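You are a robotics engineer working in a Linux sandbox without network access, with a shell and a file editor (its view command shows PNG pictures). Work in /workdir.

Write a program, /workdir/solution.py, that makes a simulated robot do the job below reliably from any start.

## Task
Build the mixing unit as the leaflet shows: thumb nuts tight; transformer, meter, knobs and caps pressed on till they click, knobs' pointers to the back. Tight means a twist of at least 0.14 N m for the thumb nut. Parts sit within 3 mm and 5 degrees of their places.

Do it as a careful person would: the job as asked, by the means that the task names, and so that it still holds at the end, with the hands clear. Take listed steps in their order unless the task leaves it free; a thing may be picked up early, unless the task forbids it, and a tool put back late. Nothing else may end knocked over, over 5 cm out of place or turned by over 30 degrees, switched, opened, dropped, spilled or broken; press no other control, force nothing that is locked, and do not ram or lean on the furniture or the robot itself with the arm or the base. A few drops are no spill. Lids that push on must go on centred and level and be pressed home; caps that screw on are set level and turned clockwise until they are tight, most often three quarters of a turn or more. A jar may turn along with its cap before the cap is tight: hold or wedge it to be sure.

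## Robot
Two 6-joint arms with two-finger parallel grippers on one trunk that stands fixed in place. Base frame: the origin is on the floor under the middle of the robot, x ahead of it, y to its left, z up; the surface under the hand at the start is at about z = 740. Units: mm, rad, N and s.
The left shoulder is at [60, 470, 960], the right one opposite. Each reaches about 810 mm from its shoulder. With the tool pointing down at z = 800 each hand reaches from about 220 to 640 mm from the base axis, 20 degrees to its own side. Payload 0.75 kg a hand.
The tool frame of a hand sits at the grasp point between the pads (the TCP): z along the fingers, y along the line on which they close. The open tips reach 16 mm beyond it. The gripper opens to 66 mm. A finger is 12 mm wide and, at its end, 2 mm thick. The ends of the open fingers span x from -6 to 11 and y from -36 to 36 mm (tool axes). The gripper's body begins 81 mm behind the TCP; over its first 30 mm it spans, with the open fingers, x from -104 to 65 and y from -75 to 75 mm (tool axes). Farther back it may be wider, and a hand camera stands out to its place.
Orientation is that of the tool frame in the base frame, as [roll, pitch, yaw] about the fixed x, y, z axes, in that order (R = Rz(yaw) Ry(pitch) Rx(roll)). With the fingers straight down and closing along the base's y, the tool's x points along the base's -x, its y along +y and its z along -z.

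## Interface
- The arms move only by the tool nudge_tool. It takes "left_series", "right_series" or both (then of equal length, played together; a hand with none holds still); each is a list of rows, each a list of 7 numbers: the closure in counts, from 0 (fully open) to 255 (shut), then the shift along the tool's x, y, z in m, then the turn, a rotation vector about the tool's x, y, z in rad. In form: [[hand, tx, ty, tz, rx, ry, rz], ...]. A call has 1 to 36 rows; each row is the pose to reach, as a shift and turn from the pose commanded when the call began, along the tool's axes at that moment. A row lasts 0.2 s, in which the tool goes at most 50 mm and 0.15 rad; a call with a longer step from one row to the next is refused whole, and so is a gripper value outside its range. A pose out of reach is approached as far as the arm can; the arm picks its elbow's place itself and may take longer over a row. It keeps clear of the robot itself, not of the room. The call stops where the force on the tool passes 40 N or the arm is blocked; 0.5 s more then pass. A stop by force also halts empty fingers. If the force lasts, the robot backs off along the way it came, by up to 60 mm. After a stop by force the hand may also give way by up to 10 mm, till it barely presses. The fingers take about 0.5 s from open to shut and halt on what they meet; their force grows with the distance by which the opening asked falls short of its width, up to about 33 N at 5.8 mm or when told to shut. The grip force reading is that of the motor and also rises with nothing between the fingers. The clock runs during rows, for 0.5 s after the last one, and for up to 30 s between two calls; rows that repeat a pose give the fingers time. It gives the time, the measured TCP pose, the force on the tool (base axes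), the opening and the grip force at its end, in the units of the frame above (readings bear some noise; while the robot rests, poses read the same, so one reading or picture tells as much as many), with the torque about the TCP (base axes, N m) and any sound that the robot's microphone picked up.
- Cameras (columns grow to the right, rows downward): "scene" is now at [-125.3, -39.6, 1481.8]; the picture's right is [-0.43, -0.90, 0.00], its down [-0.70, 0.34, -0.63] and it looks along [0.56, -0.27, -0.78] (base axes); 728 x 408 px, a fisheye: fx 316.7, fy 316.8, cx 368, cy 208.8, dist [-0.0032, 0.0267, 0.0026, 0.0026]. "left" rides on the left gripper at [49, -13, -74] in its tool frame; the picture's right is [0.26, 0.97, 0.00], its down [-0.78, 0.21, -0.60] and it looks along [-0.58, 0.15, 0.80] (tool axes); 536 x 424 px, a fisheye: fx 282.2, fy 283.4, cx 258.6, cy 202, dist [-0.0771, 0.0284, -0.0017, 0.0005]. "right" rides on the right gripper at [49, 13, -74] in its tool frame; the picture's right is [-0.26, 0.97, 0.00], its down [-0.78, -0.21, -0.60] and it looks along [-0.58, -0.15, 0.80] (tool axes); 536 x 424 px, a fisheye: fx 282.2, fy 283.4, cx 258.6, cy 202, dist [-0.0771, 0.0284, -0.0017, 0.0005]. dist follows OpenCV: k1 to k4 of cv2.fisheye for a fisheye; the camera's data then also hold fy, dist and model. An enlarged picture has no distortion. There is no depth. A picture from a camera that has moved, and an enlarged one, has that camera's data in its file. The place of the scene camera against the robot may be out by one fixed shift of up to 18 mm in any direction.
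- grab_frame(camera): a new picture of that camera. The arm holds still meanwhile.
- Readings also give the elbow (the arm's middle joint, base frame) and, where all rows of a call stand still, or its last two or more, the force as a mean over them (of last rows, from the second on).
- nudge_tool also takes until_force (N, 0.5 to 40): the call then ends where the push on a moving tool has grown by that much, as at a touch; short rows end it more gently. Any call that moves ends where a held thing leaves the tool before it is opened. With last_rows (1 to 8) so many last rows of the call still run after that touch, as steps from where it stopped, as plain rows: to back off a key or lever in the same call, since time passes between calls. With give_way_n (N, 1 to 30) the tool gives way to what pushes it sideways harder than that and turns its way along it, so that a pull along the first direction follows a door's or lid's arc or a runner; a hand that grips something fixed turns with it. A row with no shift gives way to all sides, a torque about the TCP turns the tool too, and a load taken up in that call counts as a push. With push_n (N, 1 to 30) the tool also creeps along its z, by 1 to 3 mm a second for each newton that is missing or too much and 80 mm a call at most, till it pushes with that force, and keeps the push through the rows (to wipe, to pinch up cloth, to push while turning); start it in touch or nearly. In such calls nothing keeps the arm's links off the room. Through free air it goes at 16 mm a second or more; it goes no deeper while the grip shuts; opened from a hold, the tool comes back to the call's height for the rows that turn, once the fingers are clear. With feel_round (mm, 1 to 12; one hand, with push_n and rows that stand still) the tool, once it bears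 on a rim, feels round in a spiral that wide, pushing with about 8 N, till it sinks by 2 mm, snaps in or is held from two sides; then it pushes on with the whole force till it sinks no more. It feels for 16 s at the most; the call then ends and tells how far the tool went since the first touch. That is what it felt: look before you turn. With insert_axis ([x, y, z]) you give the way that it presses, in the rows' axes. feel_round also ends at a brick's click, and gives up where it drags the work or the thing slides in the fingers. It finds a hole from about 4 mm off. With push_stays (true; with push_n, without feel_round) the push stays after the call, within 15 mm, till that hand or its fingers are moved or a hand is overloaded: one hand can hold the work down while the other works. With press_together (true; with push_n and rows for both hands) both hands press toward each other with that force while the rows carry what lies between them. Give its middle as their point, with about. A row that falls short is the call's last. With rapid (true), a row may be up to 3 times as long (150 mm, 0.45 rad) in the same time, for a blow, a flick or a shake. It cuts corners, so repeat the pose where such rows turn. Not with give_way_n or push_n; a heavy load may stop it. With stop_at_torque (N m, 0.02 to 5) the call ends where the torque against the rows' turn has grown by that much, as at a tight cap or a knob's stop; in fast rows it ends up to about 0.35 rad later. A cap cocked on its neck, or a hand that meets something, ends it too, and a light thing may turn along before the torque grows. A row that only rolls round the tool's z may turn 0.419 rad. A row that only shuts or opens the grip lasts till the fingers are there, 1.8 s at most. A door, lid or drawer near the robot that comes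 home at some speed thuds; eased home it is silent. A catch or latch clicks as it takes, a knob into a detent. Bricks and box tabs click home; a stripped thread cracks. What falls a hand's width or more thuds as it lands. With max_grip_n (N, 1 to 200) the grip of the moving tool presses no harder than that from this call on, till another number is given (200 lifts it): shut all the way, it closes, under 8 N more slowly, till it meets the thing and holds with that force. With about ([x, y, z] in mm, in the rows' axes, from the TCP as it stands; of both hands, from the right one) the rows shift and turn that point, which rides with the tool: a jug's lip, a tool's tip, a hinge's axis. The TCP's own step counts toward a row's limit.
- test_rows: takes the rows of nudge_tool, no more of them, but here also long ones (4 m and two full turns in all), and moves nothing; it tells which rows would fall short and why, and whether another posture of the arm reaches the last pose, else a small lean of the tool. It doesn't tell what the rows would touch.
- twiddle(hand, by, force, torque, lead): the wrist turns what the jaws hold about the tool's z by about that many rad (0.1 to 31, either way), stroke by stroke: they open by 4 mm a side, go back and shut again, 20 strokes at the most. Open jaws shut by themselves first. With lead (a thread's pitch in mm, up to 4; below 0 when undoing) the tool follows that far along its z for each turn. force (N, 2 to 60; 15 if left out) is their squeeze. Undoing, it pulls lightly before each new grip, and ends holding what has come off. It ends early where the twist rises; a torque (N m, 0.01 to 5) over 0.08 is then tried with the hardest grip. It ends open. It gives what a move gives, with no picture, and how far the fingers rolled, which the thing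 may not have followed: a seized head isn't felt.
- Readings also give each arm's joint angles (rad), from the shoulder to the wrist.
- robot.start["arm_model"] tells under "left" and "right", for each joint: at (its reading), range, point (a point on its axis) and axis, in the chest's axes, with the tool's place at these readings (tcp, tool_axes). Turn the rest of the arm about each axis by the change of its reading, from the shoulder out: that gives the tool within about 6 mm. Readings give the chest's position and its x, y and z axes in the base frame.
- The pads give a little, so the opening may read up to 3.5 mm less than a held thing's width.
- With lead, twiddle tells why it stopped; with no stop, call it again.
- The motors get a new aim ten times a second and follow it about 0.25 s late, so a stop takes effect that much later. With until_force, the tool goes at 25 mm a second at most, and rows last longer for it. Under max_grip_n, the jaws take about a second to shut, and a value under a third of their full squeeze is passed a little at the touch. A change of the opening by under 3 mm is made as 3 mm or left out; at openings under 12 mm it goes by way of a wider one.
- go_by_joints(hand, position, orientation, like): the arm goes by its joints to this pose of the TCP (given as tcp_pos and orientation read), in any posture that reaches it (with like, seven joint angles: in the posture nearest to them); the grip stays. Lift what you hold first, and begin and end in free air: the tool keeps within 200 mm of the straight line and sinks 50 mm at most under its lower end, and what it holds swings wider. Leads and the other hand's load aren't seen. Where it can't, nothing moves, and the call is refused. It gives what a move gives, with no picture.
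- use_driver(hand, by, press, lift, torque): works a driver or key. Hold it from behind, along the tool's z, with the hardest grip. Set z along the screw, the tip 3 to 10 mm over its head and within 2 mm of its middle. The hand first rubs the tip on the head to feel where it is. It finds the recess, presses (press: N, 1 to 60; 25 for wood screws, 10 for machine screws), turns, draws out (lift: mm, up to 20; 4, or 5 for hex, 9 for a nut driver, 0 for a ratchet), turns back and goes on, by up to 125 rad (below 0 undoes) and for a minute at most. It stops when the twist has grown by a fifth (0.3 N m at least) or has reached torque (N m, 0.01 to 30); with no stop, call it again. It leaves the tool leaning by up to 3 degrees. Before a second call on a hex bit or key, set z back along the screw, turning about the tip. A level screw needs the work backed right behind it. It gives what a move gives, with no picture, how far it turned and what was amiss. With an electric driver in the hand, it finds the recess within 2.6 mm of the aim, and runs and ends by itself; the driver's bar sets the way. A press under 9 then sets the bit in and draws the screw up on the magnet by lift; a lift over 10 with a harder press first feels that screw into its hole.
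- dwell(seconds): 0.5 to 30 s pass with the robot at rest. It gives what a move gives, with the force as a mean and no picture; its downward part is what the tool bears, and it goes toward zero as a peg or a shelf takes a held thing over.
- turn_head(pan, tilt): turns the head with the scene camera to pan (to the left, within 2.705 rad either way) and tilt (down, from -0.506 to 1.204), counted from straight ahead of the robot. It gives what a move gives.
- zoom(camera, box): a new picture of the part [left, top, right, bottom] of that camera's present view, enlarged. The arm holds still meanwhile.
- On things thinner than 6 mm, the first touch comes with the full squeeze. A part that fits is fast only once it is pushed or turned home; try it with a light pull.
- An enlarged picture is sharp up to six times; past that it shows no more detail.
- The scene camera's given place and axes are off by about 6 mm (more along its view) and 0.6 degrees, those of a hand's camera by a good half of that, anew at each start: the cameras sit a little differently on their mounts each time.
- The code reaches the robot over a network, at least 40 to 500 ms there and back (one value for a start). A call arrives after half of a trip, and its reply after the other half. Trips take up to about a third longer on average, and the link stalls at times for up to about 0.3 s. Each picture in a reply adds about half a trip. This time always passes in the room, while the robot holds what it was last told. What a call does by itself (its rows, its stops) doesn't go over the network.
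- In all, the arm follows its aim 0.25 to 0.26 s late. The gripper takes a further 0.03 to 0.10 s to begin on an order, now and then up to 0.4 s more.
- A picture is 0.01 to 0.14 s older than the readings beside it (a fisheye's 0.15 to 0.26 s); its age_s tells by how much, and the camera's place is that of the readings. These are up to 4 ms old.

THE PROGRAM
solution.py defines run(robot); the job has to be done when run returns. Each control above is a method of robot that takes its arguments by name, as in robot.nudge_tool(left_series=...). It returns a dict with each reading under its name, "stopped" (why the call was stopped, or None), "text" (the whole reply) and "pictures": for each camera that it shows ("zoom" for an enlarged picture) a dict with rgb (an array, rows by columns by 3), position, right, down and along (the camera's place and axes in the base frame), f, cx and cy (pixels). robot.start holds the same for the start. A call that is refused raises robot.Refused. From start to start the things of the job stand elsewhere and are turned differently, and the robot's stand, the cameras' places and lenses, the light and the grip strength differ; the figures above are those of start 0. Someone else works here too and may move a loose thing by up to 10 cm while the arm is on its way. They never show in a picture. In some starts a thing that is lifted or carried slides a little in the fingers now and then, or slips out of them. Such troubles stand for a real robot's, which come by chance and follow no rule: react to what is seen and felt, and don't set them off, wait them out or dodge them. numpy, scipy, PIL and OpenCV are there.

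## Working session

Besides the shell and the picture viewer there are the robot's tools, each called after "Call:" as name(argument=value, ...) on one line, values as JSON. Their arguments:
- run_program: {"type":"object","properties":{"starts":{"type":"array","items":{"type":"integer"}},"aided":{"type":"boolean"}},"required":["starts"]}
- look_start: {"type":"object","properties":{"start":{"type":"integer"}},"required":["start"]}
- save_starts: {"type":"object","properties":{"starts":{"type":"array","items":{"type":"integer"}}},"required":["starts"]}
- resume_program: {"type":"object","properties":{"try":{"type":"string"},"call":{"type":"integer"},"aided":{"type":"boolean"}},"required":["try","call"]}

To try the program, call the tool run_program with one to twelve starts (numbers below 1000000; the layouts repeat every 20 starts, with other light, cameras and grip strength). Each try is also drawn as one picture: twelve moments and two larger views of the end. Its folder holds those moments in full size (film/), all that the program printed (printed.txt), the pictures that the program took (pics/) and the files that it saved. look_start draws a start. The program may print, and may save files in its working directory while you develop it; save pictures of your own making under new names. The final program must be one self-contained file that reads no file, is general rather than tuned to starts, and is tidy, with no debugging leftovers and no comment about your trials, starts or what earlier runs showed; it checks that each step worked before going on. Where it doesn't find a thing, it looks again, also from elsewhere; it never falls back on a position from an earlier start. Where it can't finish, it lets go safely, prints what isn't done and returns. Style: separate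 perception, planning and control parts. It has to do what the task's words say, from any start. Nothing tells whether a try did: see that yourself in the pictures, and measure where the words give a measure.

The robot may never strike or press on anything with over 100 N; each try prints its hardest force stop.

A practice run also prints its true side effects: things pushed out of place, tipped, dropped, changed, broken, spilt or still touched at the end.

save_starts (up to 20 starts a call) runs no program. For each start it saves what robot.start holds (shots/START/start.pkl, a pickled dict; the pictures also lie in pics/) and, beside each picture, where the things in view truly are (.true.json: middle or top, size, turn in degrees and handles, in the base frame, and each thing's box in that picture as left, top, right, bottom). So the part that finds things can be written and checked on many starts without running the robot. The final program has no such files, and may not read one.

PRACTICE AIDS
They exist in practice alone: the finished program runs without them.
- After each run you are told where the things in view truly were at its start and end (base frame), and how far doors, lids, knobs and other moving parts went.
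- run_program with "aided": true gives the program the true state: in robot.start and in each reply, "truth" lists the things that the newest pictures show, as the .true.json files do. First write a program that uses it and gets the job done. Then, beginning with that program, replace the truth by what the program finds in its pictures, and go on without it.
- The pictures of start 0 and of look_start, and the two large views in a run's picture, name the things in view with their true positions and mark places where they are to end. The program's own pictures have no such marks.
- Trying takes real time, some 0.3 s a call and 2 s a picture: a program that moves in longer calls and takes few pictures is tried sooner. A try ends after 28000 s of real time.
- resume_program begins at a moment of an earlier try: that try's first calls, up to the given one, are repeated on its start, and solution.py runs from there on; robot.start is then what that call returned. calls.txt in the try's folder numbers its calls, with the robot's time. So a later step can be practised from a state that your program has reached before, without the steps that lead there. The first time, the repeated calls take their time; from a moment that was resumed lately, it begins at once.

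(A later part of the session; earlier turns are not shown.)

```bash
cd /workdir; cat src/k_planning.py src/l_grips.py
```

```text
# =====================================================================================
# Planning: what an arm can reach without touching anything, and the way there
# =====================================================================================

WRIST_REACH = 596.0
JOINT_MARGIN = np.array([0.1, 0.04, 0.1, 0.1, 0.1, 0.15])


def finger_skin():
    """Rows of x, z and outward distance that cover a finger."""
    rows = []
    for z in (TIP, 14, 10, 5, 0, -7, -15, -25, -35, -46, -58, -70):
        front = np.interp(z, (-81, -46, -30, TIP), (22, 28, 18.3, 9.1))
        back = np.interp(z, (-50, TIP), (-25, -1))
        thick = np.interp(z, (-30, TIP), (18.4, 1.6))
        rows += [(x, z, outward) for x in np.linspace(back, front, 3 if z > -10 else 5) for outward in (0, thick)]
    return np.array(rows)


FINGER_SKIN = finger_skin()
RAIL = grid([-26, 0, 26], np.linspace(-76, 76, 11), [-73, -103])
BRACKET = grid(np.linspace(-121, -40, 6), [-26, 0, 26], [-93, -116, -140])
CAMERA = grid([45, 65], [-27, 0, 27], [-68, -97])
HAND_SKIN = np.vstack([RAIL, BRACKET, CAMERA])


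def finger_points(opening):
    return np.hstack([finger_point(side, opening, *FINGER_SKIN.T) for side in (1, -1)]).T


def distance_to(obstacles, points, near=60.0):
    """The least distance from the points to the obstacles, up to near."""
    least = near
    for shape, T in obstacles:
        local = (points - T[:3, 3]) @ T[:3, :3]
        close = local[((local > shape.bounds[0] - least) & (local < shape.bounds[1] + least)).all(1)]
        if len(close):
            least = min(least, shape.distance(close).min())
    return least


def arm_room(arm, T, obstacles, near=30.0):
    """The room left round the body of the hand and the forearm when the tool is at T."""
    elbow, wrist = arm.linkage.frames(arm.linkage.inverse(T))[0][2:4]
    links = np.vstack([np.linspace(elbow, wrist, 13), np.linspace(wrist, apply(T, (0, 0, -125)), 4)])
    return min(distance_to(obstacles, apply(T, HAND_SKIN), near), distance_to(obstacles, links, near + 38) - 38)


def arm_blockers(arm):
    """Rough shapes for what an arm hides from the head."""
    joints, _, T = arm.linkage.frames(arm.joints)
    chain = [joints[0] - EZ * 150, joints[0], joints[2], joints[3], apply(T, (0, 0, -90))]
    blockers = [(hand_shape(arm.opening), arm.tool, 10.0)]
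    for a, b in zip(chain, chain[1:]):
        link = Shape(1e3)
        link.cylinder(0, 0, -40, norm(b - a) + 40, 105)
        blockers.append((link, pose(turn_onto(EZ, b - a), a), 0.0))
    return blockers


def finger_room(T, opening, obstacles, near=30.0):
    return distance_to(obstacles, apply(T, finger_points(opening)), near)


def joint_room(arm, T):
    """How far, in rad, a pose is from the ends of the joints' ranges; negative where it is out of reach."""
    T = shifted(T, arm.linkage.shoulder - arm.shoulder)
    spare = WRIST_REACH - norm(arm.linkage.wrist_offset(T))
    if spare < 0:
        return spare
    q = arm.linkage.inverse(T)
    return min((q - JOINT_RANGE[:, 0] - JOINT_MARGIN).min(), (JOINT_RANGE[:, 1] - q - JOINT_MARGIN).min(),
               q[4] - 0.3, 1.7 - abs(q[3]))


def is_free(arm, T, opening, obstacles, room):
    return (joint_room(arm, T) > 0 and arm_room(arm, T, obstacles, room) >= room
            and finger_room(T, opening, obstacles, room) >= room)


def free_turn(arm, T, centre, sense, obstacles):
    """How far the hand can turn about the upright through a point; sense is 1 for clockwise and -1 for the other way."""
    def is_blocked(P):
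        return abs(arm.linkage.inverse(P)[5]) > 2.8 or arm_room(arm, P, obstacles, 12) < 12

    angles = sense * np.arange(0, 5.8, 0.1)
    return next((a for a, b in zip(angles, angles[1:]) if is_blocked(turned(T, rz(-b), centre))), angles[-1])


def bearing(arm, point):
    return heading(point - arm.linkage.shoulder)


def view_pose(mount, point, distance, R, through=(14, 0, 16)):
    """The tool's pose at which its camera sees a point from this far, in line with a point of the tool."""
    eye = mount[:3, 3]
    return pose(R, point - R @ (eye + unit(through - eye) * distance))


def drawn_in(arm, towards, radius, height):
    return pose(tool_axes(towards), (arm.linkage.shoulder + rz(towards) @ (radius, 0, 0)) * (1, 1, 0) + EZ * height)


def way_room(arm, start, goal, obstacles, load):
    """The least room for the arm, and for the fingers with their load, along the joints' straight way."""
    a, b = arm.linkage.inverse(start), arm.linkage.inverse(goal)
    shift, turn = gap(start, goal)
    carried = np.vstack([finger_points(arm.opening), *load])
    return np.min([(arm_room(arm, T, obstacles, 40), distance_to(obstacles, apply(T, carried), 30))
                   for T in map(arm.linkage.forward, np.linspace(a, b, int(max(shift / 20, turn / 0.15)) + 3))], 0)


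def roomier(arm, T, obstacles):
    """The pose itself where the arm has room to swing; else one close by that leaves it more."""
    if arm_room(arm, T, obstacles) >= 28:
        return T
    poses = [shifted(T, rz(towards) @ (36, 0, 15)) for towards in np.arange(8) * np.pi / 4]
    return max((P for P in poses if joint_room(arm, P) > 0), key=lambda P: arm_room(arm, P, obstacles, 60), default=T)


def route(arm, goal, obstacles, load=()):
    """Poses that lead from where the arm is to the goal, as clear of the obstacles as its ends are."""
    start = arm.tool
    needed = np.minimum(*(way_room(arm, T, T, obstacles, load) for T in (start, goal))) * (0.85, 0.7)
    raised = [shifted(T, EZ * max(890 - T[2, 3], 0)) for T in (start, goal)]
    raised = [T if joint_room(arm, T) > 0 else end for T, end in zip(raised, (start, goal))]
    near = [drawn_in(arm, bearing(arm, T[:3, 3]), 270, 960) for T in (start, goal)]
    middle = drawn_in(arm, arm.linkage.sense * 50 * DEG, 400, 950)
    choices = [[], raised[1:], raised[:1], raised, [middle], [raised[0], middle, raised[1]], near[:1], near[1:], near,
               [raised[0], *near, raised[1]]]
    best = (-np.inf, None)
    for stops in choices:
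        poses = [start, *stops, goal]
        room = np.min([way_room(arm, a, b, obstacles, load) for a, b in zip(poses, poses[1:])], 0)
        if (room > np.minimum(needed, 4) - 1e-6).all():
            best = max(best, ((room - needed).min(), poses[1:]), key=lambda item: item[0])
        if best[0] >= 0:
            break
    return best[1]


def calibration_views(arm, mount, targets, obstacles, count):
    """Pairs of a target and a pose that sees it, in postures as unlike each other as can be."""
    random = np.random.default_rng(0)
    views = []
    for _ in range(500):
        target = targets[random.integers(len(targets))]
        point = target.T[:3, 3] + EZ * 15
        ahead = bearing(arm, point)
        R = tool_axes(ahead + random.uniform(-2.6, 2.6), random.uniform(0, 40 * DEG), random.uniform(-np.pi, np.pi))
        T = view_pose(mount, point, random.uniform(200, 330), R)
        steep = unit(apply(T, mount[:3, 3]) - point)[2] > 0.62
        if steep and is_free(arm, T, FULL_OPENING, obstacles, 45):
            views.append((target, T))
    joints = np.array([arm.linkage.inverse(T) for _, T in views]) * (2, 2, 1.5, 1, 1, 0.4)
    chosen = [int(np.linalg.norm(joints - joints.mean(0), axis=1).argmin())]
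    while len(chosen) < min(count, len(views)):
        chosen.append(int(np.linalg.norm(joints[:, None] - joints[chosen], axis=2).min(1).argmax()))
    return [views[i] for i in chosen]


# =====================================================================================
# Planning: how to hold a thing, where to put it down, and from where to look at it
# =====================================================================================

HOVER, FINGER_GAP = 38.0, 9.0
UPRIGHT_LEANS = np.array([0, 12, -12, 24, -24, 34]) * DEG
TURNING_LEANS = np.outer([1, -1], [0, 12, 24, 34, 42, 49, 56, 64, 75, 90, 110, 130, 150, 180]).ravel()[1:-1] * DEG
Plan = namedtuple("Plan", "cost hand grip goal")


class Grip:
    """The pose G of the tool in the frame of the thing that it holds, the pose in which it comes to it, and the width."""

    def __init__(self, point, yaw, lean, width, cost=0.0, depth=0.0):
        R = tool_axes(yaw, lean, yaw)
        self.G = self.coming = pose(R, point + R[:, 2] * depth - R @ PAD)
        self.yaw, self.width, self.cost = yaw, width, cost
        self.opening = None

    def variants(self, up):
        """The grip itself and, where its fingers would close aslant, one that comes more level and rights the thing."""
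        yield self
        line = self.G[:3, 1]
        if 4 * DEG < abs(np.arcsin(line @ up)) < 30 * DEG:
            other = copy.copy(self)
            turn = unit(np.cross(up, line)) * np.clip(np.arcsin(line @ up), -13 * DEG, 13 * DEG)
            other.coming, other.cost = turned(self.G, rot(turn), apply(self.G, PAD)), self.cost + 0.4
            yield other


def board_grips(name):
    """Grips on flat bodies nearly level with the board's middle, across which it can't swing."""
    point, width = ((*MASTER_AT, 5.5), 15.7) if name == "right" else ((-14, CHANNELS["red"], 6.5), 11.7)
    for lean in np.arange(-32, 37, 4) * DEG:
        for yaw in (0, np.pi):
            yield Grip(point + EZ * 4 * abs(lean), yaw, lean, width)


def panel_grips():
    """Grips on the right handle's front leg, rolled so that the leg leans flat against the finger that bears it."""
    for lean in np.array([0, 10, -10, 20]) * DEG:
        grip = Grip(np.array([-32, -117, 8]), 0.0, lean, 8.0)
        grip.G = grip.coming = turned(grip.G, rx(TAPER), apply(grip.G, PAD))
        yield grip


def part_grips(part, leans):
    """Grips on the sides of a part, leaning about the line on which the fingers close."""
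    kind = part.kind
    spins = heading(part.T[2, :3]) + np.arange(0, 360, 20) * DEG if kind.is_round else np.arange(4) * np.pi / 2
    deepest = min(4.0, kind.middle[2] - 5)
    for spin in spins:
        crosswise = kind.period > 0 and abs(np.cos(spin)) < 0.45
        width = kind.size[0 if crosswise else 1]
        for lean in leans:
            for less in (0, 2.2, 4.4):
                cost = 0.06 * less ** 2 + 0.25 * crosswise
                yield from Grip(kind.middle, spin, lean, width, cost, deepest - less).variants(part.T[2, :3])


def as_held(grip, T):
    """Where a thing that lay at T in the tool's frame lies once the fingers have squared it and drawn it between them."""
    point = apply(grip.G, PAD)
    T = turned(T, turn_onto(T[:3, :3] @ grip.G[:3, 1], EY), apply(T, point))
    return shifted(T, -EY * apply(T, point)[1])


def way_up(T):
    """The direction nearest to straight up in which the open fingers leave what is between them."""
    return unit(EZ - T[2, 1] * T[:3, 1])


def awkwardness(arm, poses):
    """A cost for each pose of the tool: it grows with the lean, the stretch of the arm and the turn of the wrist."""
    wrists = poses[:, :3, 3] - poses[:, :3, 2] * HAND + EZ * HOVER - arm.shoulder
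    stretch = np.linalg.norm(wrists, axis=1)
    lean = np.arccos(np.clip(-poses[:, 2, 2], -1, 1))
    turn = wrap(np.arctan2(-poses[:, 0, 1], poses[:, 1, 1]) - np.arctan2(wrists[:, 1], wrists[:, 0]))
    cost = 0.2 * lean + (lean / 0.8) ** 2 + 0.03 * turn ** 2 + (np.maximum(stretch - 550, 0) / 60) ** 2
    return np.where((stretch < WRIST_REACH) & (lean < 1.0), cost, np.inf)


def can_reach_in(arm, T, opening, obstacles):
    """Whether the open hand can come down to a pose."""
    poses = [shifted(T, way_up(T) * height) for height in (0, 12, HOVER)]
    return (all(joint_room(arm, P) > 0 for P in poses)
            and all(finger_room(P, opening, obstacles, 3) > 2.2 and arm_room(arm, P, obstacles, 13) > 12 for P in poses))


def clear_above(T, opening, obstacles):
    """The pose over a grip at which the fingers are well clear of everything."""
    poses = [shifted(T, way_up(T) * height) for height in np.arange(HOVER, 90, 8)]
    return next((P for P in poses if finger_room(P, opening, obstacles) > 13), poses[-1])


def carries(arm, start, grips, goals, around_start, around_goal):
    """The grips and goals with which the arm can take a thing from its start and leave it, the best first.

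    goals gives, for a grip, the poses at which the thing may be left and their costs.
    """
    options = []
    for grip in grips:
        taking = grip.cost + awkwardness(arm, (start @ grip.coming)[None])[0]
        if np.isfinite(taking):
            poses, costs = goals(grip)
            costs = costs + taking + awkwardness(arm, poses @ grip.G)
            options += [(costs[i], grip, poses[i]) for i in np.argsort(costs)[:60] if np.isfinite(costs[i])]
    for cost, grip, goal in sorted(options, key=lambda option: option[0]):
        if grip.opening is None:
            grip.opening = next((grip.width + spare for spare in (13, 8)
                                 if can_reach_in(arm, start @ grip.coming, grip.width + spare, around_start)), 0)
        if grip.opening and can_reach_in(arm, goal @ grip.G, grip.width + FINGER_GAP, around_goal):
            yield Plan(cost, arm.name, grip, goal)


def seat_goals(seat, period):
    """A seat in each of the turns that are as good."""
    poses = np.array([seat @ pose(rz(spin)) for spin in np.arange(0, 6.28, period or 20 * DEG)])
    return lambda grip: (poses, np.zeros(len(poses)))


def footprint(fixture, T):
    """Points that cover the underside of the case, the board or the panel."""
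    a, b = np.array(fixture.size) / 2
    return apply(T, grid(np.linspace(-a, a, 19), np.linspace(-b, b, 27), [5]))


def free_spots(arm, mat, things, near):
    """Clear places on the mat in easy reach of an arm, with a cost that grows as they are cramped or far from a point."""
    points = apply(mat, grid(np.arange(-145, 150, 10), np.arange(-410, 420, 10), [0]))
    reach = np.linalg.norm((points - arm.shoulder)[:, :2], axis=1)
    points = points[(reach > 280) & (reach < 572)]
    room = np.min([shape.distance(apply(inv(T), points + EZ * 6)) for shape, T in things], 0)
    costs = np.maximum(55 - room, 0) / 40 + np.linalg.norm(points - near, axis=1) / 250
    spots = []
    for i in np.argsort(costs):
        if len(spots) < 7 and room[i] > 26 and all(norm(points[i] - other) > 35 for other, _ in spots):
            spots.append((points[i], costs[i]))
    return spots


def stands(T):
    return T[2, 2] > 0.9


def resting_goals(kind, spots):
    """A part on free spots: upright, so near to it that it tips up, or else lying."""
    def goals(grip):
        poses, costs = [], []
        for tilt, cost in ((0, 0), (14, 0.2), (-14, 0.2), (90, 4), (-90, 4)):
            R = rz(grip.yaw) @ ry(tilt * DEG) @ rz(-grip.yaw)
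            T = pose(R, -R @ kind.middle * (1, 1, 0) - EZ * (kind.skin @ R.T)[:, 2].min())
            for spot, cramp in spots:
                poses.append(pose(p=spot) @ YAWS @ T)
                costs.append(np.full(len(YAWS), cost + cramp))
        return np.concatenate(poses), np.concatenate(costs)
    return goals


YAWS = np.array([pose(rz(yaw)) for yaw in np.arange(0, 360, 24) * DEG])


def plan_view(arm, mount, point, obstacles, side=None, distance=138.0, slant=32 * DEG, through=(14, 0, 16)):
    """A free pose from which the hand's camera sees a point at about this slant, from a given side or from any."""
    poses = np.array([view_pose(mount, point, distance, tool_axes(yaw, lean * DEG, yaw + aside * DEG), through)
                      for yaw in np.arange(0, 360, 20) * DEG for lean in (0, 12, 24, 36) for aside in (0, 60, -60, 180)])
    to_eye = unit(poses[:, :3, :3] @ mount[:3, 3] + poses[:, :3, 3] - point)
    if side is None:
        off = np.arccos(to_eye[:, 2]) - slant
    else:
        off = np.arccos(np.clip(to_eye @ (unit(side * (1, 1, 0)) * np.sin(slant) + EZ * np.cos(slant)), -1, 1))
    costs = 0.5 * awkwardness(arm, poses) + 6 * off ** 2
    return next((poses[i] for i in np.argsort(costs)
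                 if np.isfinite(costs[i]) and is_free(arm, poses[i], 50, obstacles, 15)), None)
```

```bash
cd /workdir; cat src/m_bench.py src/p_job.py
```

```text
# =====================================================================================
# The bench: the robot's hands and head, and what is known about the things on the table
# =====================================================================================


class Trouble(Exception):
    """A step did not go as planned; it may be tried again."""


class Bench:
    def __init__(self, robot):
        self.robot = robot
        self.head = Camera(robot, "scene")
        self.left, self.right = Hand(self, "left"), Hand(self, "right")
        self.hands = (self.left, self.right)
        self.mat = None
        self.case = Fixture("case", copy.deepcopy(CASE), (179.4, 259.2), CASE_RIM, 0.0)
        self.board = Fixture("board", BOARD, (150, 210), BOARD_THICKNESS, 1.0)
        self.panel = Fixture("panel", PANEL, (180, 260), PANEL_THICKNESS, 2.0)
        self.fixtures = [self.case, self.board, self.panel]
        self.parts = []
        self.doubts = []
        self.lost_at = None

    def things(self, *without):
        """The shapes and poses of all that lies on the table."""
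        return [(thing.shape, thing.T) for thing in self.fixtures + self.parts
                if thing not in without and not self.is_held(thing)]

    def is_held(self, thing):
        return any(thing is hand.held for hand in self.hands)

    def obstacles(self, *without):
        return [(ROOM, self.mat), (STAND, np.eye(4))] + self.things(*without)

    def survey(self):
        for hand in (self.right, self.left):
            hand.draw_back()
        self.note_parts(self.map_table())
        self.lost_at = apply(self.mat, (-110, -420, 0))

    def head_pictures(self, wide):
        pictures = [self.head.enlarged(wide, apply(self.mat, (-20, y, 0)), 400) for y in (-350, -100, 150, 400)]
        for picture in pictures:
            picture.blockers = arm_blockers(self.left.arm) + arm_blockers(self.right.arm)
        return pictures

    def map_table(self):
        """Finds the mat and the three large things on it, and levels the head's camera by them."""
        for head in (None, (-0.3, 0.9), (-0.6, 0.8), (0.1, 0.8)):
            if head:
                self.robot.turn_head(pan=head[0], tilt=head[1])
            wide = self.head.wide()
            mat = find_mat(wide)
            if mat.score < 0.7:
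                continue
            self.mat = mat.T
            tiles = self.head_pictures(wide)
            resting = [(MAT_SIZE, fit_edges(MAT, mat.T, tiles, [12, 12, 12, 0.012, 0.012, 0.03], (12, 8, 5, 3)).T)]
            change = levelling(resting, wide.camera[:3, 3])
            self.head.correct(change, [wide, *tiles])
            mat = change @ resting[0][1]
            fits = {f: find_fixture(f, wide, tiles, mat, [5, 5, 2, 0.005, 0.005, 0.03]) for f in self.fixtures}
            log('map', [fit and round(fit.score, 2) for fit in fits.values()])
            if any(fit is None or fit.score < 0.55 for fit in fits.values()):
                continue
            change = levelling([(MAT_SIZE, mat)] + [(f.size, fit.T) for f, fit in fits.items()], wide.camera[:3, 3])
            self.head.correct(change, [wide, *tiles])
            self.mat = laid_flat(change @ mat)
            for fixture, fit in fits.items():
                T = laid_flat(change @ fit.T)
                fixture.T = fit_edges(fixture.shape, T, nearest_first(tiles, T[:3, 3]), FLAT, (4, 3)).T
            return tiles
        raise Trouble("the mat, the case, the board or the panel is not to be seen")

    def note_parts(self, pictures):
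        """Adds the small parts in these pictures that are not yet known, and the spots that it can't make out."""
        fixtures = self.things(*self.parts)
        for picture in pictures:
            picture.blockers += [(shape, T, 1.0) for shape, T in fixtures]
        for picture in pictures:
            for point in spots_in(picture, self.mat):
                if (nearest_first(pictures, point)[0] is picture and distance_to(fixtures, point[None] - EZ * 6) > 6
                        and distance_to(self.things(), point[None]) > 4):
                    part = recognise(picture, point, self.mat)
                    if part and part.score > 0.65 and distance_to(self.things(), part.centre[None]) > 4:
                        self.parts.append(part)
                    else:
                        self.doubts.append(point)
        log('parts', [(p.name, p.centre.round().tolist(), round(p.tilt / DEG)) for p in self.parts], 'doubts', len(self.doubts))

    def view_for(self, point, *how):
        """The hand that is best placed to look at a point, and its pose for that."""
        for hand in sorted(self.hands, key=lambda hand: norm(point - hand.arm.shoulder) + 120 * hand.parked):
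            T = plan_view(hand.arm, hand.camera.mount, point, self.obstacles(), *how)
            if T is not None:
                return hand, T
        return None, None

    def view(self, point, expected, side=None):
        """The part near a point as it looks from close by, or None."""
        hand, T = self.view_for(point, side, 138.0, (32 if side is None else 45) * DEG)
        if not hand:
            return None
        hand.travel(T)
        if hand.arm.opening < 45:
            hand.arm.open_to(50)
        picture = hand.close_up(point, 85)
        part = None
        for aside in (0 * EX, None, 14 * EX, -14 * EX, 14 * EY, -14 * EY):
            seed = point + aside if aside is not None else part.centre if part else None
            other = recognise(picture, seed, self.mat, expected) if seed is not None else None
            part = max(filter(None, (part, other)), key=lambda p: p.merit, default=None)
            if part and part.is_sure and (aside is None or (part.score > 0.8 and norm(part.centre - seed) < 6)):
                break
        log('    view', hand.name, part and (part.name, round(part.score, 2), round(part.merit), part.centre.round(1), round(part.tilt / DEG), round(part.end_margin), round(part.spin_margin)))
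        snap(picture, [(part.shape, part.T)] if part else [], 'view')
        return part if part and part.is_sure else None

    def inspect(self, point, expected=None):
        """Puts what a close look shows at a place instead of what was known of it."""
        part = self.view(point, expected)
        for side in (1, -1):
            if part and abs(part.T[2, 2]) < 0.6 and part.end_margin < 15:
                other = self.view(part.centre, part.kind, side * part.T[:3, 2] * np.sign(part.T[0, 2]))
                part = other if other and other.end_margin > part.end_margin else part
        places = [point, part.centre] if part else [point]
        self.parts = [p for p in self.parts if all(norm((p.centre - place)[:2]) > 11 for place in places)]
        self.doubts = [d for d in self.doubts if all(norm((d - place)[:2]) > 14 for place in places)]
        if part:
            part.inspected = True
            self.parts.append(part)
        return part

    def scan(self, point):
        hand, T = self.view_for(point, None, 240.0, 20 * DEG, (36, 0, 16))
        if hand:
            hand.travel(T)
            self.note_parts([hand.close_up(point, 240)])

    def look_from_head(self):
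        """Finds the large things anew, and any parts that are not yet known."""
        for hand in self.hands:
            if not isinstance(hand.held, Fixture):
                hand.park()
        wide = self.head.wide()
        tiles = self.head_pictures(wide)
        for fixture in self.fixtures:
            if not self.is_held(fixture):
                fit = refind_fixture(fixture, wide, tiles, self.mat)
                log('   refound', fixture.name, round(fit.score, 2), difference(fit.T, fixture.T) * SC)
                fixture.T = laid_flat(fit.T) if fit.score > 0.6 else fixture.T
        self.note_parts(tiles)

    def recover(self):
        """After a trouble: the hands back off, the table is looked over, and what they hold is put down."""
        for hand in self.hands:
            hand.back_off()
        self.look_from_head()
        for hand in self.hands:
            if hand.held:
                hand.put_aside()

    def looks(self):
        """Ever more thorough looks for parts, with a pause after each."""
        places = apply(self.mat, grid([-115, 55], np.arange(-420, 440, 170), [0]))
        places = sorted(places, key=lambda place: norm(place - self.lost_at))
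        self.doubts = []
        for place in [self.lost_at, *places[:3], None, *places[3:]]:
            yield self.look_from_head() if place is None else self.scan(place)
            self.doubts.sort(key=lambda doubt: norm(doubt - self.lost_at))
            while self.doubts:
                yield self.inspect(self.doubts.pop(0))
        for part in list(self.parts):
            yield self.inspect(part.centre)

    def lacks(self, seats):
        return any(sum(map(seat.takes, self.parts)) < sum(other.name == seat.name for other in seats) for seat in seats)

    def search(self, seats):
        """Looks about till there is a part for each of the seats."""
        if self.lacks(seats):
            any(not self.lacks(seats) for _ in self.looks())

    def find(self, seat):
        """A part for a seat, freshly seen from close by."""
        for _ in range(4):
            self.search([seat])
            part = min(filter(seat.takes, self.parts), key=lambda p: norm(p.centre - self.right.arm.shoulder), default=None)
            if part is None:
                break
            self.lost_at = part.centre
            part = part if part.inspected else self.inspect(part.centre, part.kind)
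            if part and seat.takes(part):
                return part
        raise Trouble(f"no {seat.name} is to be seen")
# =====================================================================================
# The job, step by step
# =====================================================================================

BOARD_PLACE, PANEL_PLACE = pose(p=(0, 0, BOARD_LEVEL)), pose(p=(0, 0, PANEL_LEVEL))
UPRIGHT_REACH = 578.0
TRIES = 5


class Job:
    def __init__(self, bench):
        self.bench, self.case, self.hand = bench, bench.case, bench.right
        self.troubled = False
        self.drawn = 0.0
        self.mounted = {}
        self.clicked = set()

    def steps(self):
        """What is to be done, in the leaflet's order."""
        def fitting(step, seats):
            return [(f"the {seat.name} at {seat.place[:2, 3]}", partial(step, seat)) for seat in seats]

        return ([(f"the {hand.name} hand's calibration", hand.calibrate) for hand in self.bench.hands]
                + [("the board", self.seat_board)] + fitting(self.press_on, BOARD_SEATS)
                + [("the panel", self.seat_panel)] + fitting(self.screw_on, NUT_SEATS)
                + fitting(self.press_on, KNOB_SEATS + CAP_SEATS) + [("the unit's return to its place", self.push_case_back)])

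    def attempt(self, step):
        """Tries a step a few times; gives whether it got done."""
        for _ in range(TRIES):
            try:
                if self.troubled:
                    self.bench.recover()
                    self.troubled = False
                step()
                return True
            except (Trouble, self.bench.robot.Refused) as trouble:
                print(f"Trouble: {trouble}.")
                log('TROUBLE', trouble)
                self.troubled = True
        return False

    def draw_case_near(self):
        """Pulls the case so far forward that the upright right hand reaches all of its studs."""
        for _ in range(3):
            T = self.case.T
            for needed in range(0, 200, 3):
                P = T @ pose(p=-EX * needed)
                back = (inv(self.bench.mat) @ P)[0, 3]
                studs = apply(P, np.c_[STUDS, np.zeros(4)]) - self.hand.arm.shoulder
                if back < -120 or (back < 30 and np.linalg.norm(studs[:, :2], axis=1).max() < UPRIGHT_REACH):
                    break
            log('case needs', needed)
            if needed < 7:
                return
            self.hand.shove(self.case, -needed)
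            self.drawn += gap(self.case.T, T)[0]

    def push_case_back(self):
        if self.drawn > 15:
            T = self.case.T
            self.hand.shove(self.case, self.drawn)
            self.drawn -= gap(self.case.T, T)[0]
        if self.drawn > 30:
            raise Trouble("the unit did not slide back")

    def plan_move(self, hand, fixture, grips, start, goal):
        around = self.bench.obstacles(fixture)
        return next(carries(hand.arm, start, grips, seat_goals(goal, 2 * np.pi),
                            around + [(fixture.shape, start)], around + [(fixture.shape, goal)]), None)

    def plan_board(self, start):
        return self.plan_move(self.hand, self.bench.board, board_grips("right"), start, self.case.T @ BOARD_PLACE)

    def bring_board_near(self):
        """Has the left hand set the board down where the right hand reaches it best."""
        bench, board = self.bench, self.bench.board
        options = []
        for shift in grid([0, -15, -30, -45], [-30, -45, -60, -85], [0]):
            T = shifted(board.T, bench.mat[:3, :3] @ shift)
            if distance_to(bench.things(board), footprint(board, T)) > 8:
                first, second = self.plan_move(bench.left, board, board_grips("left"), board.T, T), self.plan_board(T)
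                if first and second:
                    options.append((0.5 * first.cost + second.cost, first))
        if not options:
            raise Trouble("the board is out of reach")
        plan = min(options, key=lambda option: option[0])[1]
        log('near', plan.goal[:2, 3] - board.T[:2, 3], angle_between(plan.grip.G[:3, 2], -EZ) / DEG)
        bench.left.take(board, plan.grip)
        bench.left.put_down(plan.goal)

    def lower_into_case(self, fixture, plan, place, entry, clearance, aside):
        hand = self.hand
        log('grip', plan.cost, angle_between(plan.grip.G[:3, 2], -EZ) / DEG)
        hand.take(fixture, plan.grip)
        hand.carry_to(shifted(plan.goal, aside))
        hand.sight(self.case, hand.check_hold()[0])
        hand.enter_fixture(place, entry, clearance, aside)
        hand.let_go()
        self.bench.fixtures.remove(fixture)
        self.case.shape.add(fixture.shape, place[:3, 3])
        self.case.shape.drop_covered_edges()

    def seat_board(self):
        board = self.bench.board
        self.draw_case_near()
        if not self.plan_board(board.T):
            self.bring_board_near()
        plan = self.plan_board(board.T)
        if not plan:
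            raise Trouble("the board is out of reach")
        self.lower_into_case(board, plan, BOARD_PLACE, PEG_TOP - BOARD_LEVEL, 3.5, EZ * 18)

    def seat_panel(self):
        panel = self.bench.panel
        self.draw_case_near()
        plan = self.plan_move(self.hand, panel, panel_grips(), panel.T, self.case.T @ PANEL_PLACE)
        if not plan:
            raise Trouble("the panel is out of reach")
        self.lower_into_case(panel, plan, PANEL_PLACE, STUD_TOP - PANEL_LEVEL, 7.0, np.array([15, 90, 16]))

    def plan_fit(self, part, seat, leans):
        if part.tilt > 50 * DEG:
            return None
        goals = seat_goals(self.case.T @ seat.place, part.kind.period)
        grips = part_grips(part, leans)
        return next(carries(self.hand.arm, part.T, grips, goals, self.bench.obstacles(), self.bench.obstacles(part)), None)

    def relays(self, part, T):
        """The ways for either hand to take a part that lies at T and leave it on a free spot, the best first."""
        bench, moved = self.bench, Part(part.kind, part.colour, T)
        spots = free_spots(self.hand.arm, bench.mat, bench.things(part), moved.centre)
        around = bench.obstacles(part)
        return heapq.merge(*(carries(hand.arm, T, part_grips(moved, TURNING_LEANS), resting_goals(part.kind, spots),
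                                     around + [(part.shape, T)], around) for hand in bench.hands),
                           key=lambda plan: plan.cost)

    def plan_relay(self, part):
        """A move that leaves a part upright, or else one after which it can be set upright."""
        tried = []
        for plan in islice(self.relays(part, part.T), 300):
            if stands(plan.goal):
                return plan
            if len(tried) < 12 and all(gap(plan.goal, other.goal)[1] > 0.6 for other in tried[-4:]):
                tried.append(plan)
                if any(stands(after.goal) for after in islice(self.relays(part, plan.goal), 1)):
                    return plan
        if not tried:
            raise Trouble(f"the {part.name} is out of reach")
        return tried[np.random.randint(len(tried))]

    def make_ready(self, seat):
        """Has a part laid anew till the right hand can take it for its seat; gives the part and the plan for that."""
        for moves in range(6):
            part = self.bench.find(seat)
            plan = self.plan_fit(part, seat, UPRIGHT_LEANS[:None if moves else 3])
            if plan:
                return part, plan
            plan = self.plan_relay(part)
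            log('relay', part.name, plan.hand, round(plan.cost, 2), [round(angle_between((T @ plan.grip.G)[:3, 2], -EZ) / DEG) for T in (part.T, plan.goal)], plan.goal[:3, 3], plan.goal[2, 2])
            hand = getattr(self.bench, plan.hand)
            hand.take(part, plan.grip)
            hand.put_down(plan.goal)
        raise Trouble(f"the {seat.name} does not come to stand within reach")

    def set_on(self, seat):
        """Fetches a part for a seat that has none yet, and sets it on."""
        hand = self.hand
        if seat in self.mounted:
            self.mounted[seat].T = self.case.T @ seat.place
            return
        part, plan = self.make_ready(seat)
        log('fit', part.name, round(plan.cost, 2), round(angle_between(plan.grip.G[:3, 2], -EZ) / DEG))
        hand.take(part, plan.grip)
        clicks = hand.arm.clicks
        hand.enter_part(seat, inv(self.case.T) @ plan.goal)
        self.mounted[seat] = part
        if hand.arm.clicks > clicks:
            self.clicked.add(seat)
        hand.let_go()

    def standing(self, seat):
        """How high the part on a seat stands over its place. One that has not clicked and can't be seen there is lost."""
        bench, hand, part = self.bench, self.hand, self.mounted[seat]
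        middle = apply(self.case.T @ seat.place, part.kind.middle)
        views = (plan_view(hand.arm, hand.camera.mount, middle, bench.obstacles(), side) for side in (-EX, EY, -EY))
        here = hand.arm.tool
        for T in chain([here] * (norm(here[:3, 3] - middle) < 90), (T for T in views if T is not None)):
            if T is not here:
                hand.travel(T)
                hand.arm.open_to(50)
            offset = hand.look_at_mounted(part, seat)
            if offset is not None:
                return offset[2, 3]
        if seat in self.clicked:
            return 0.0
        bench.parts.remove(self.mounted.pop(seat))
        bench.lost_at = middle
        raise Trouble(f"the {part.name} has not stayed on its seat")

    def join(self, seat):
        part = self.mounted[seat]
        self.bench.parts.remove(part)
        self.case.shape.add(part.shape, seat.place[:3, 3])

    def press_on(self, seat):
        self.draw_case_near()
        self.set_on(seat)
        height = self.standing(seat)
        if seat not in self.clicked:
            if self.hand.press_top(self.mounted[seat], height):
                self.clicked.add(seat)
            height = self.standing(seat)
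        if height > (3.0 if seat in self.clicked else 0.6):
            self.clicked.discard(seat)
            raise Trouble(f"the {seat.name} has not gone home")
        self.join(seat)

    def screw_on(self, seat):
        self.draw_case_near()
        self.set_on(seat)
        self.standing(seat)
        self.hand.screw_down(self.mounted[seat])
        if self.standing(seat) > 2.0:
            raise Trouble("the thumb nut has seized before it is down")
        self.join(seat)

    def leave(self):
        """Puts down what the hands still hold, and takes them clear."""
        self.attempt(lambda: [hand.park() for hand in self.bench.hands])


def run(robot):
    robot = wrapped(robot)
    bench = Bench(robot)
    try:
        bench.survey()
    except Trouble as trouble:
        print(f"Nothing is done: {trouble}.")
        return
    carry_out(Job(bench), 0)


def carry_out(job, first):
    steps = job.steps()
    for k in range(first, len(steps)):
        log('STEP', k, steps[k][0])
        if not job.attempt(steps[k][1]):
            print("Not done: " + "; ".join(name for name, _ in steps[k:]) + ".")
            break
        checkpoint(f's{k}', job)
    job.leave()
    log('END', k)
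```

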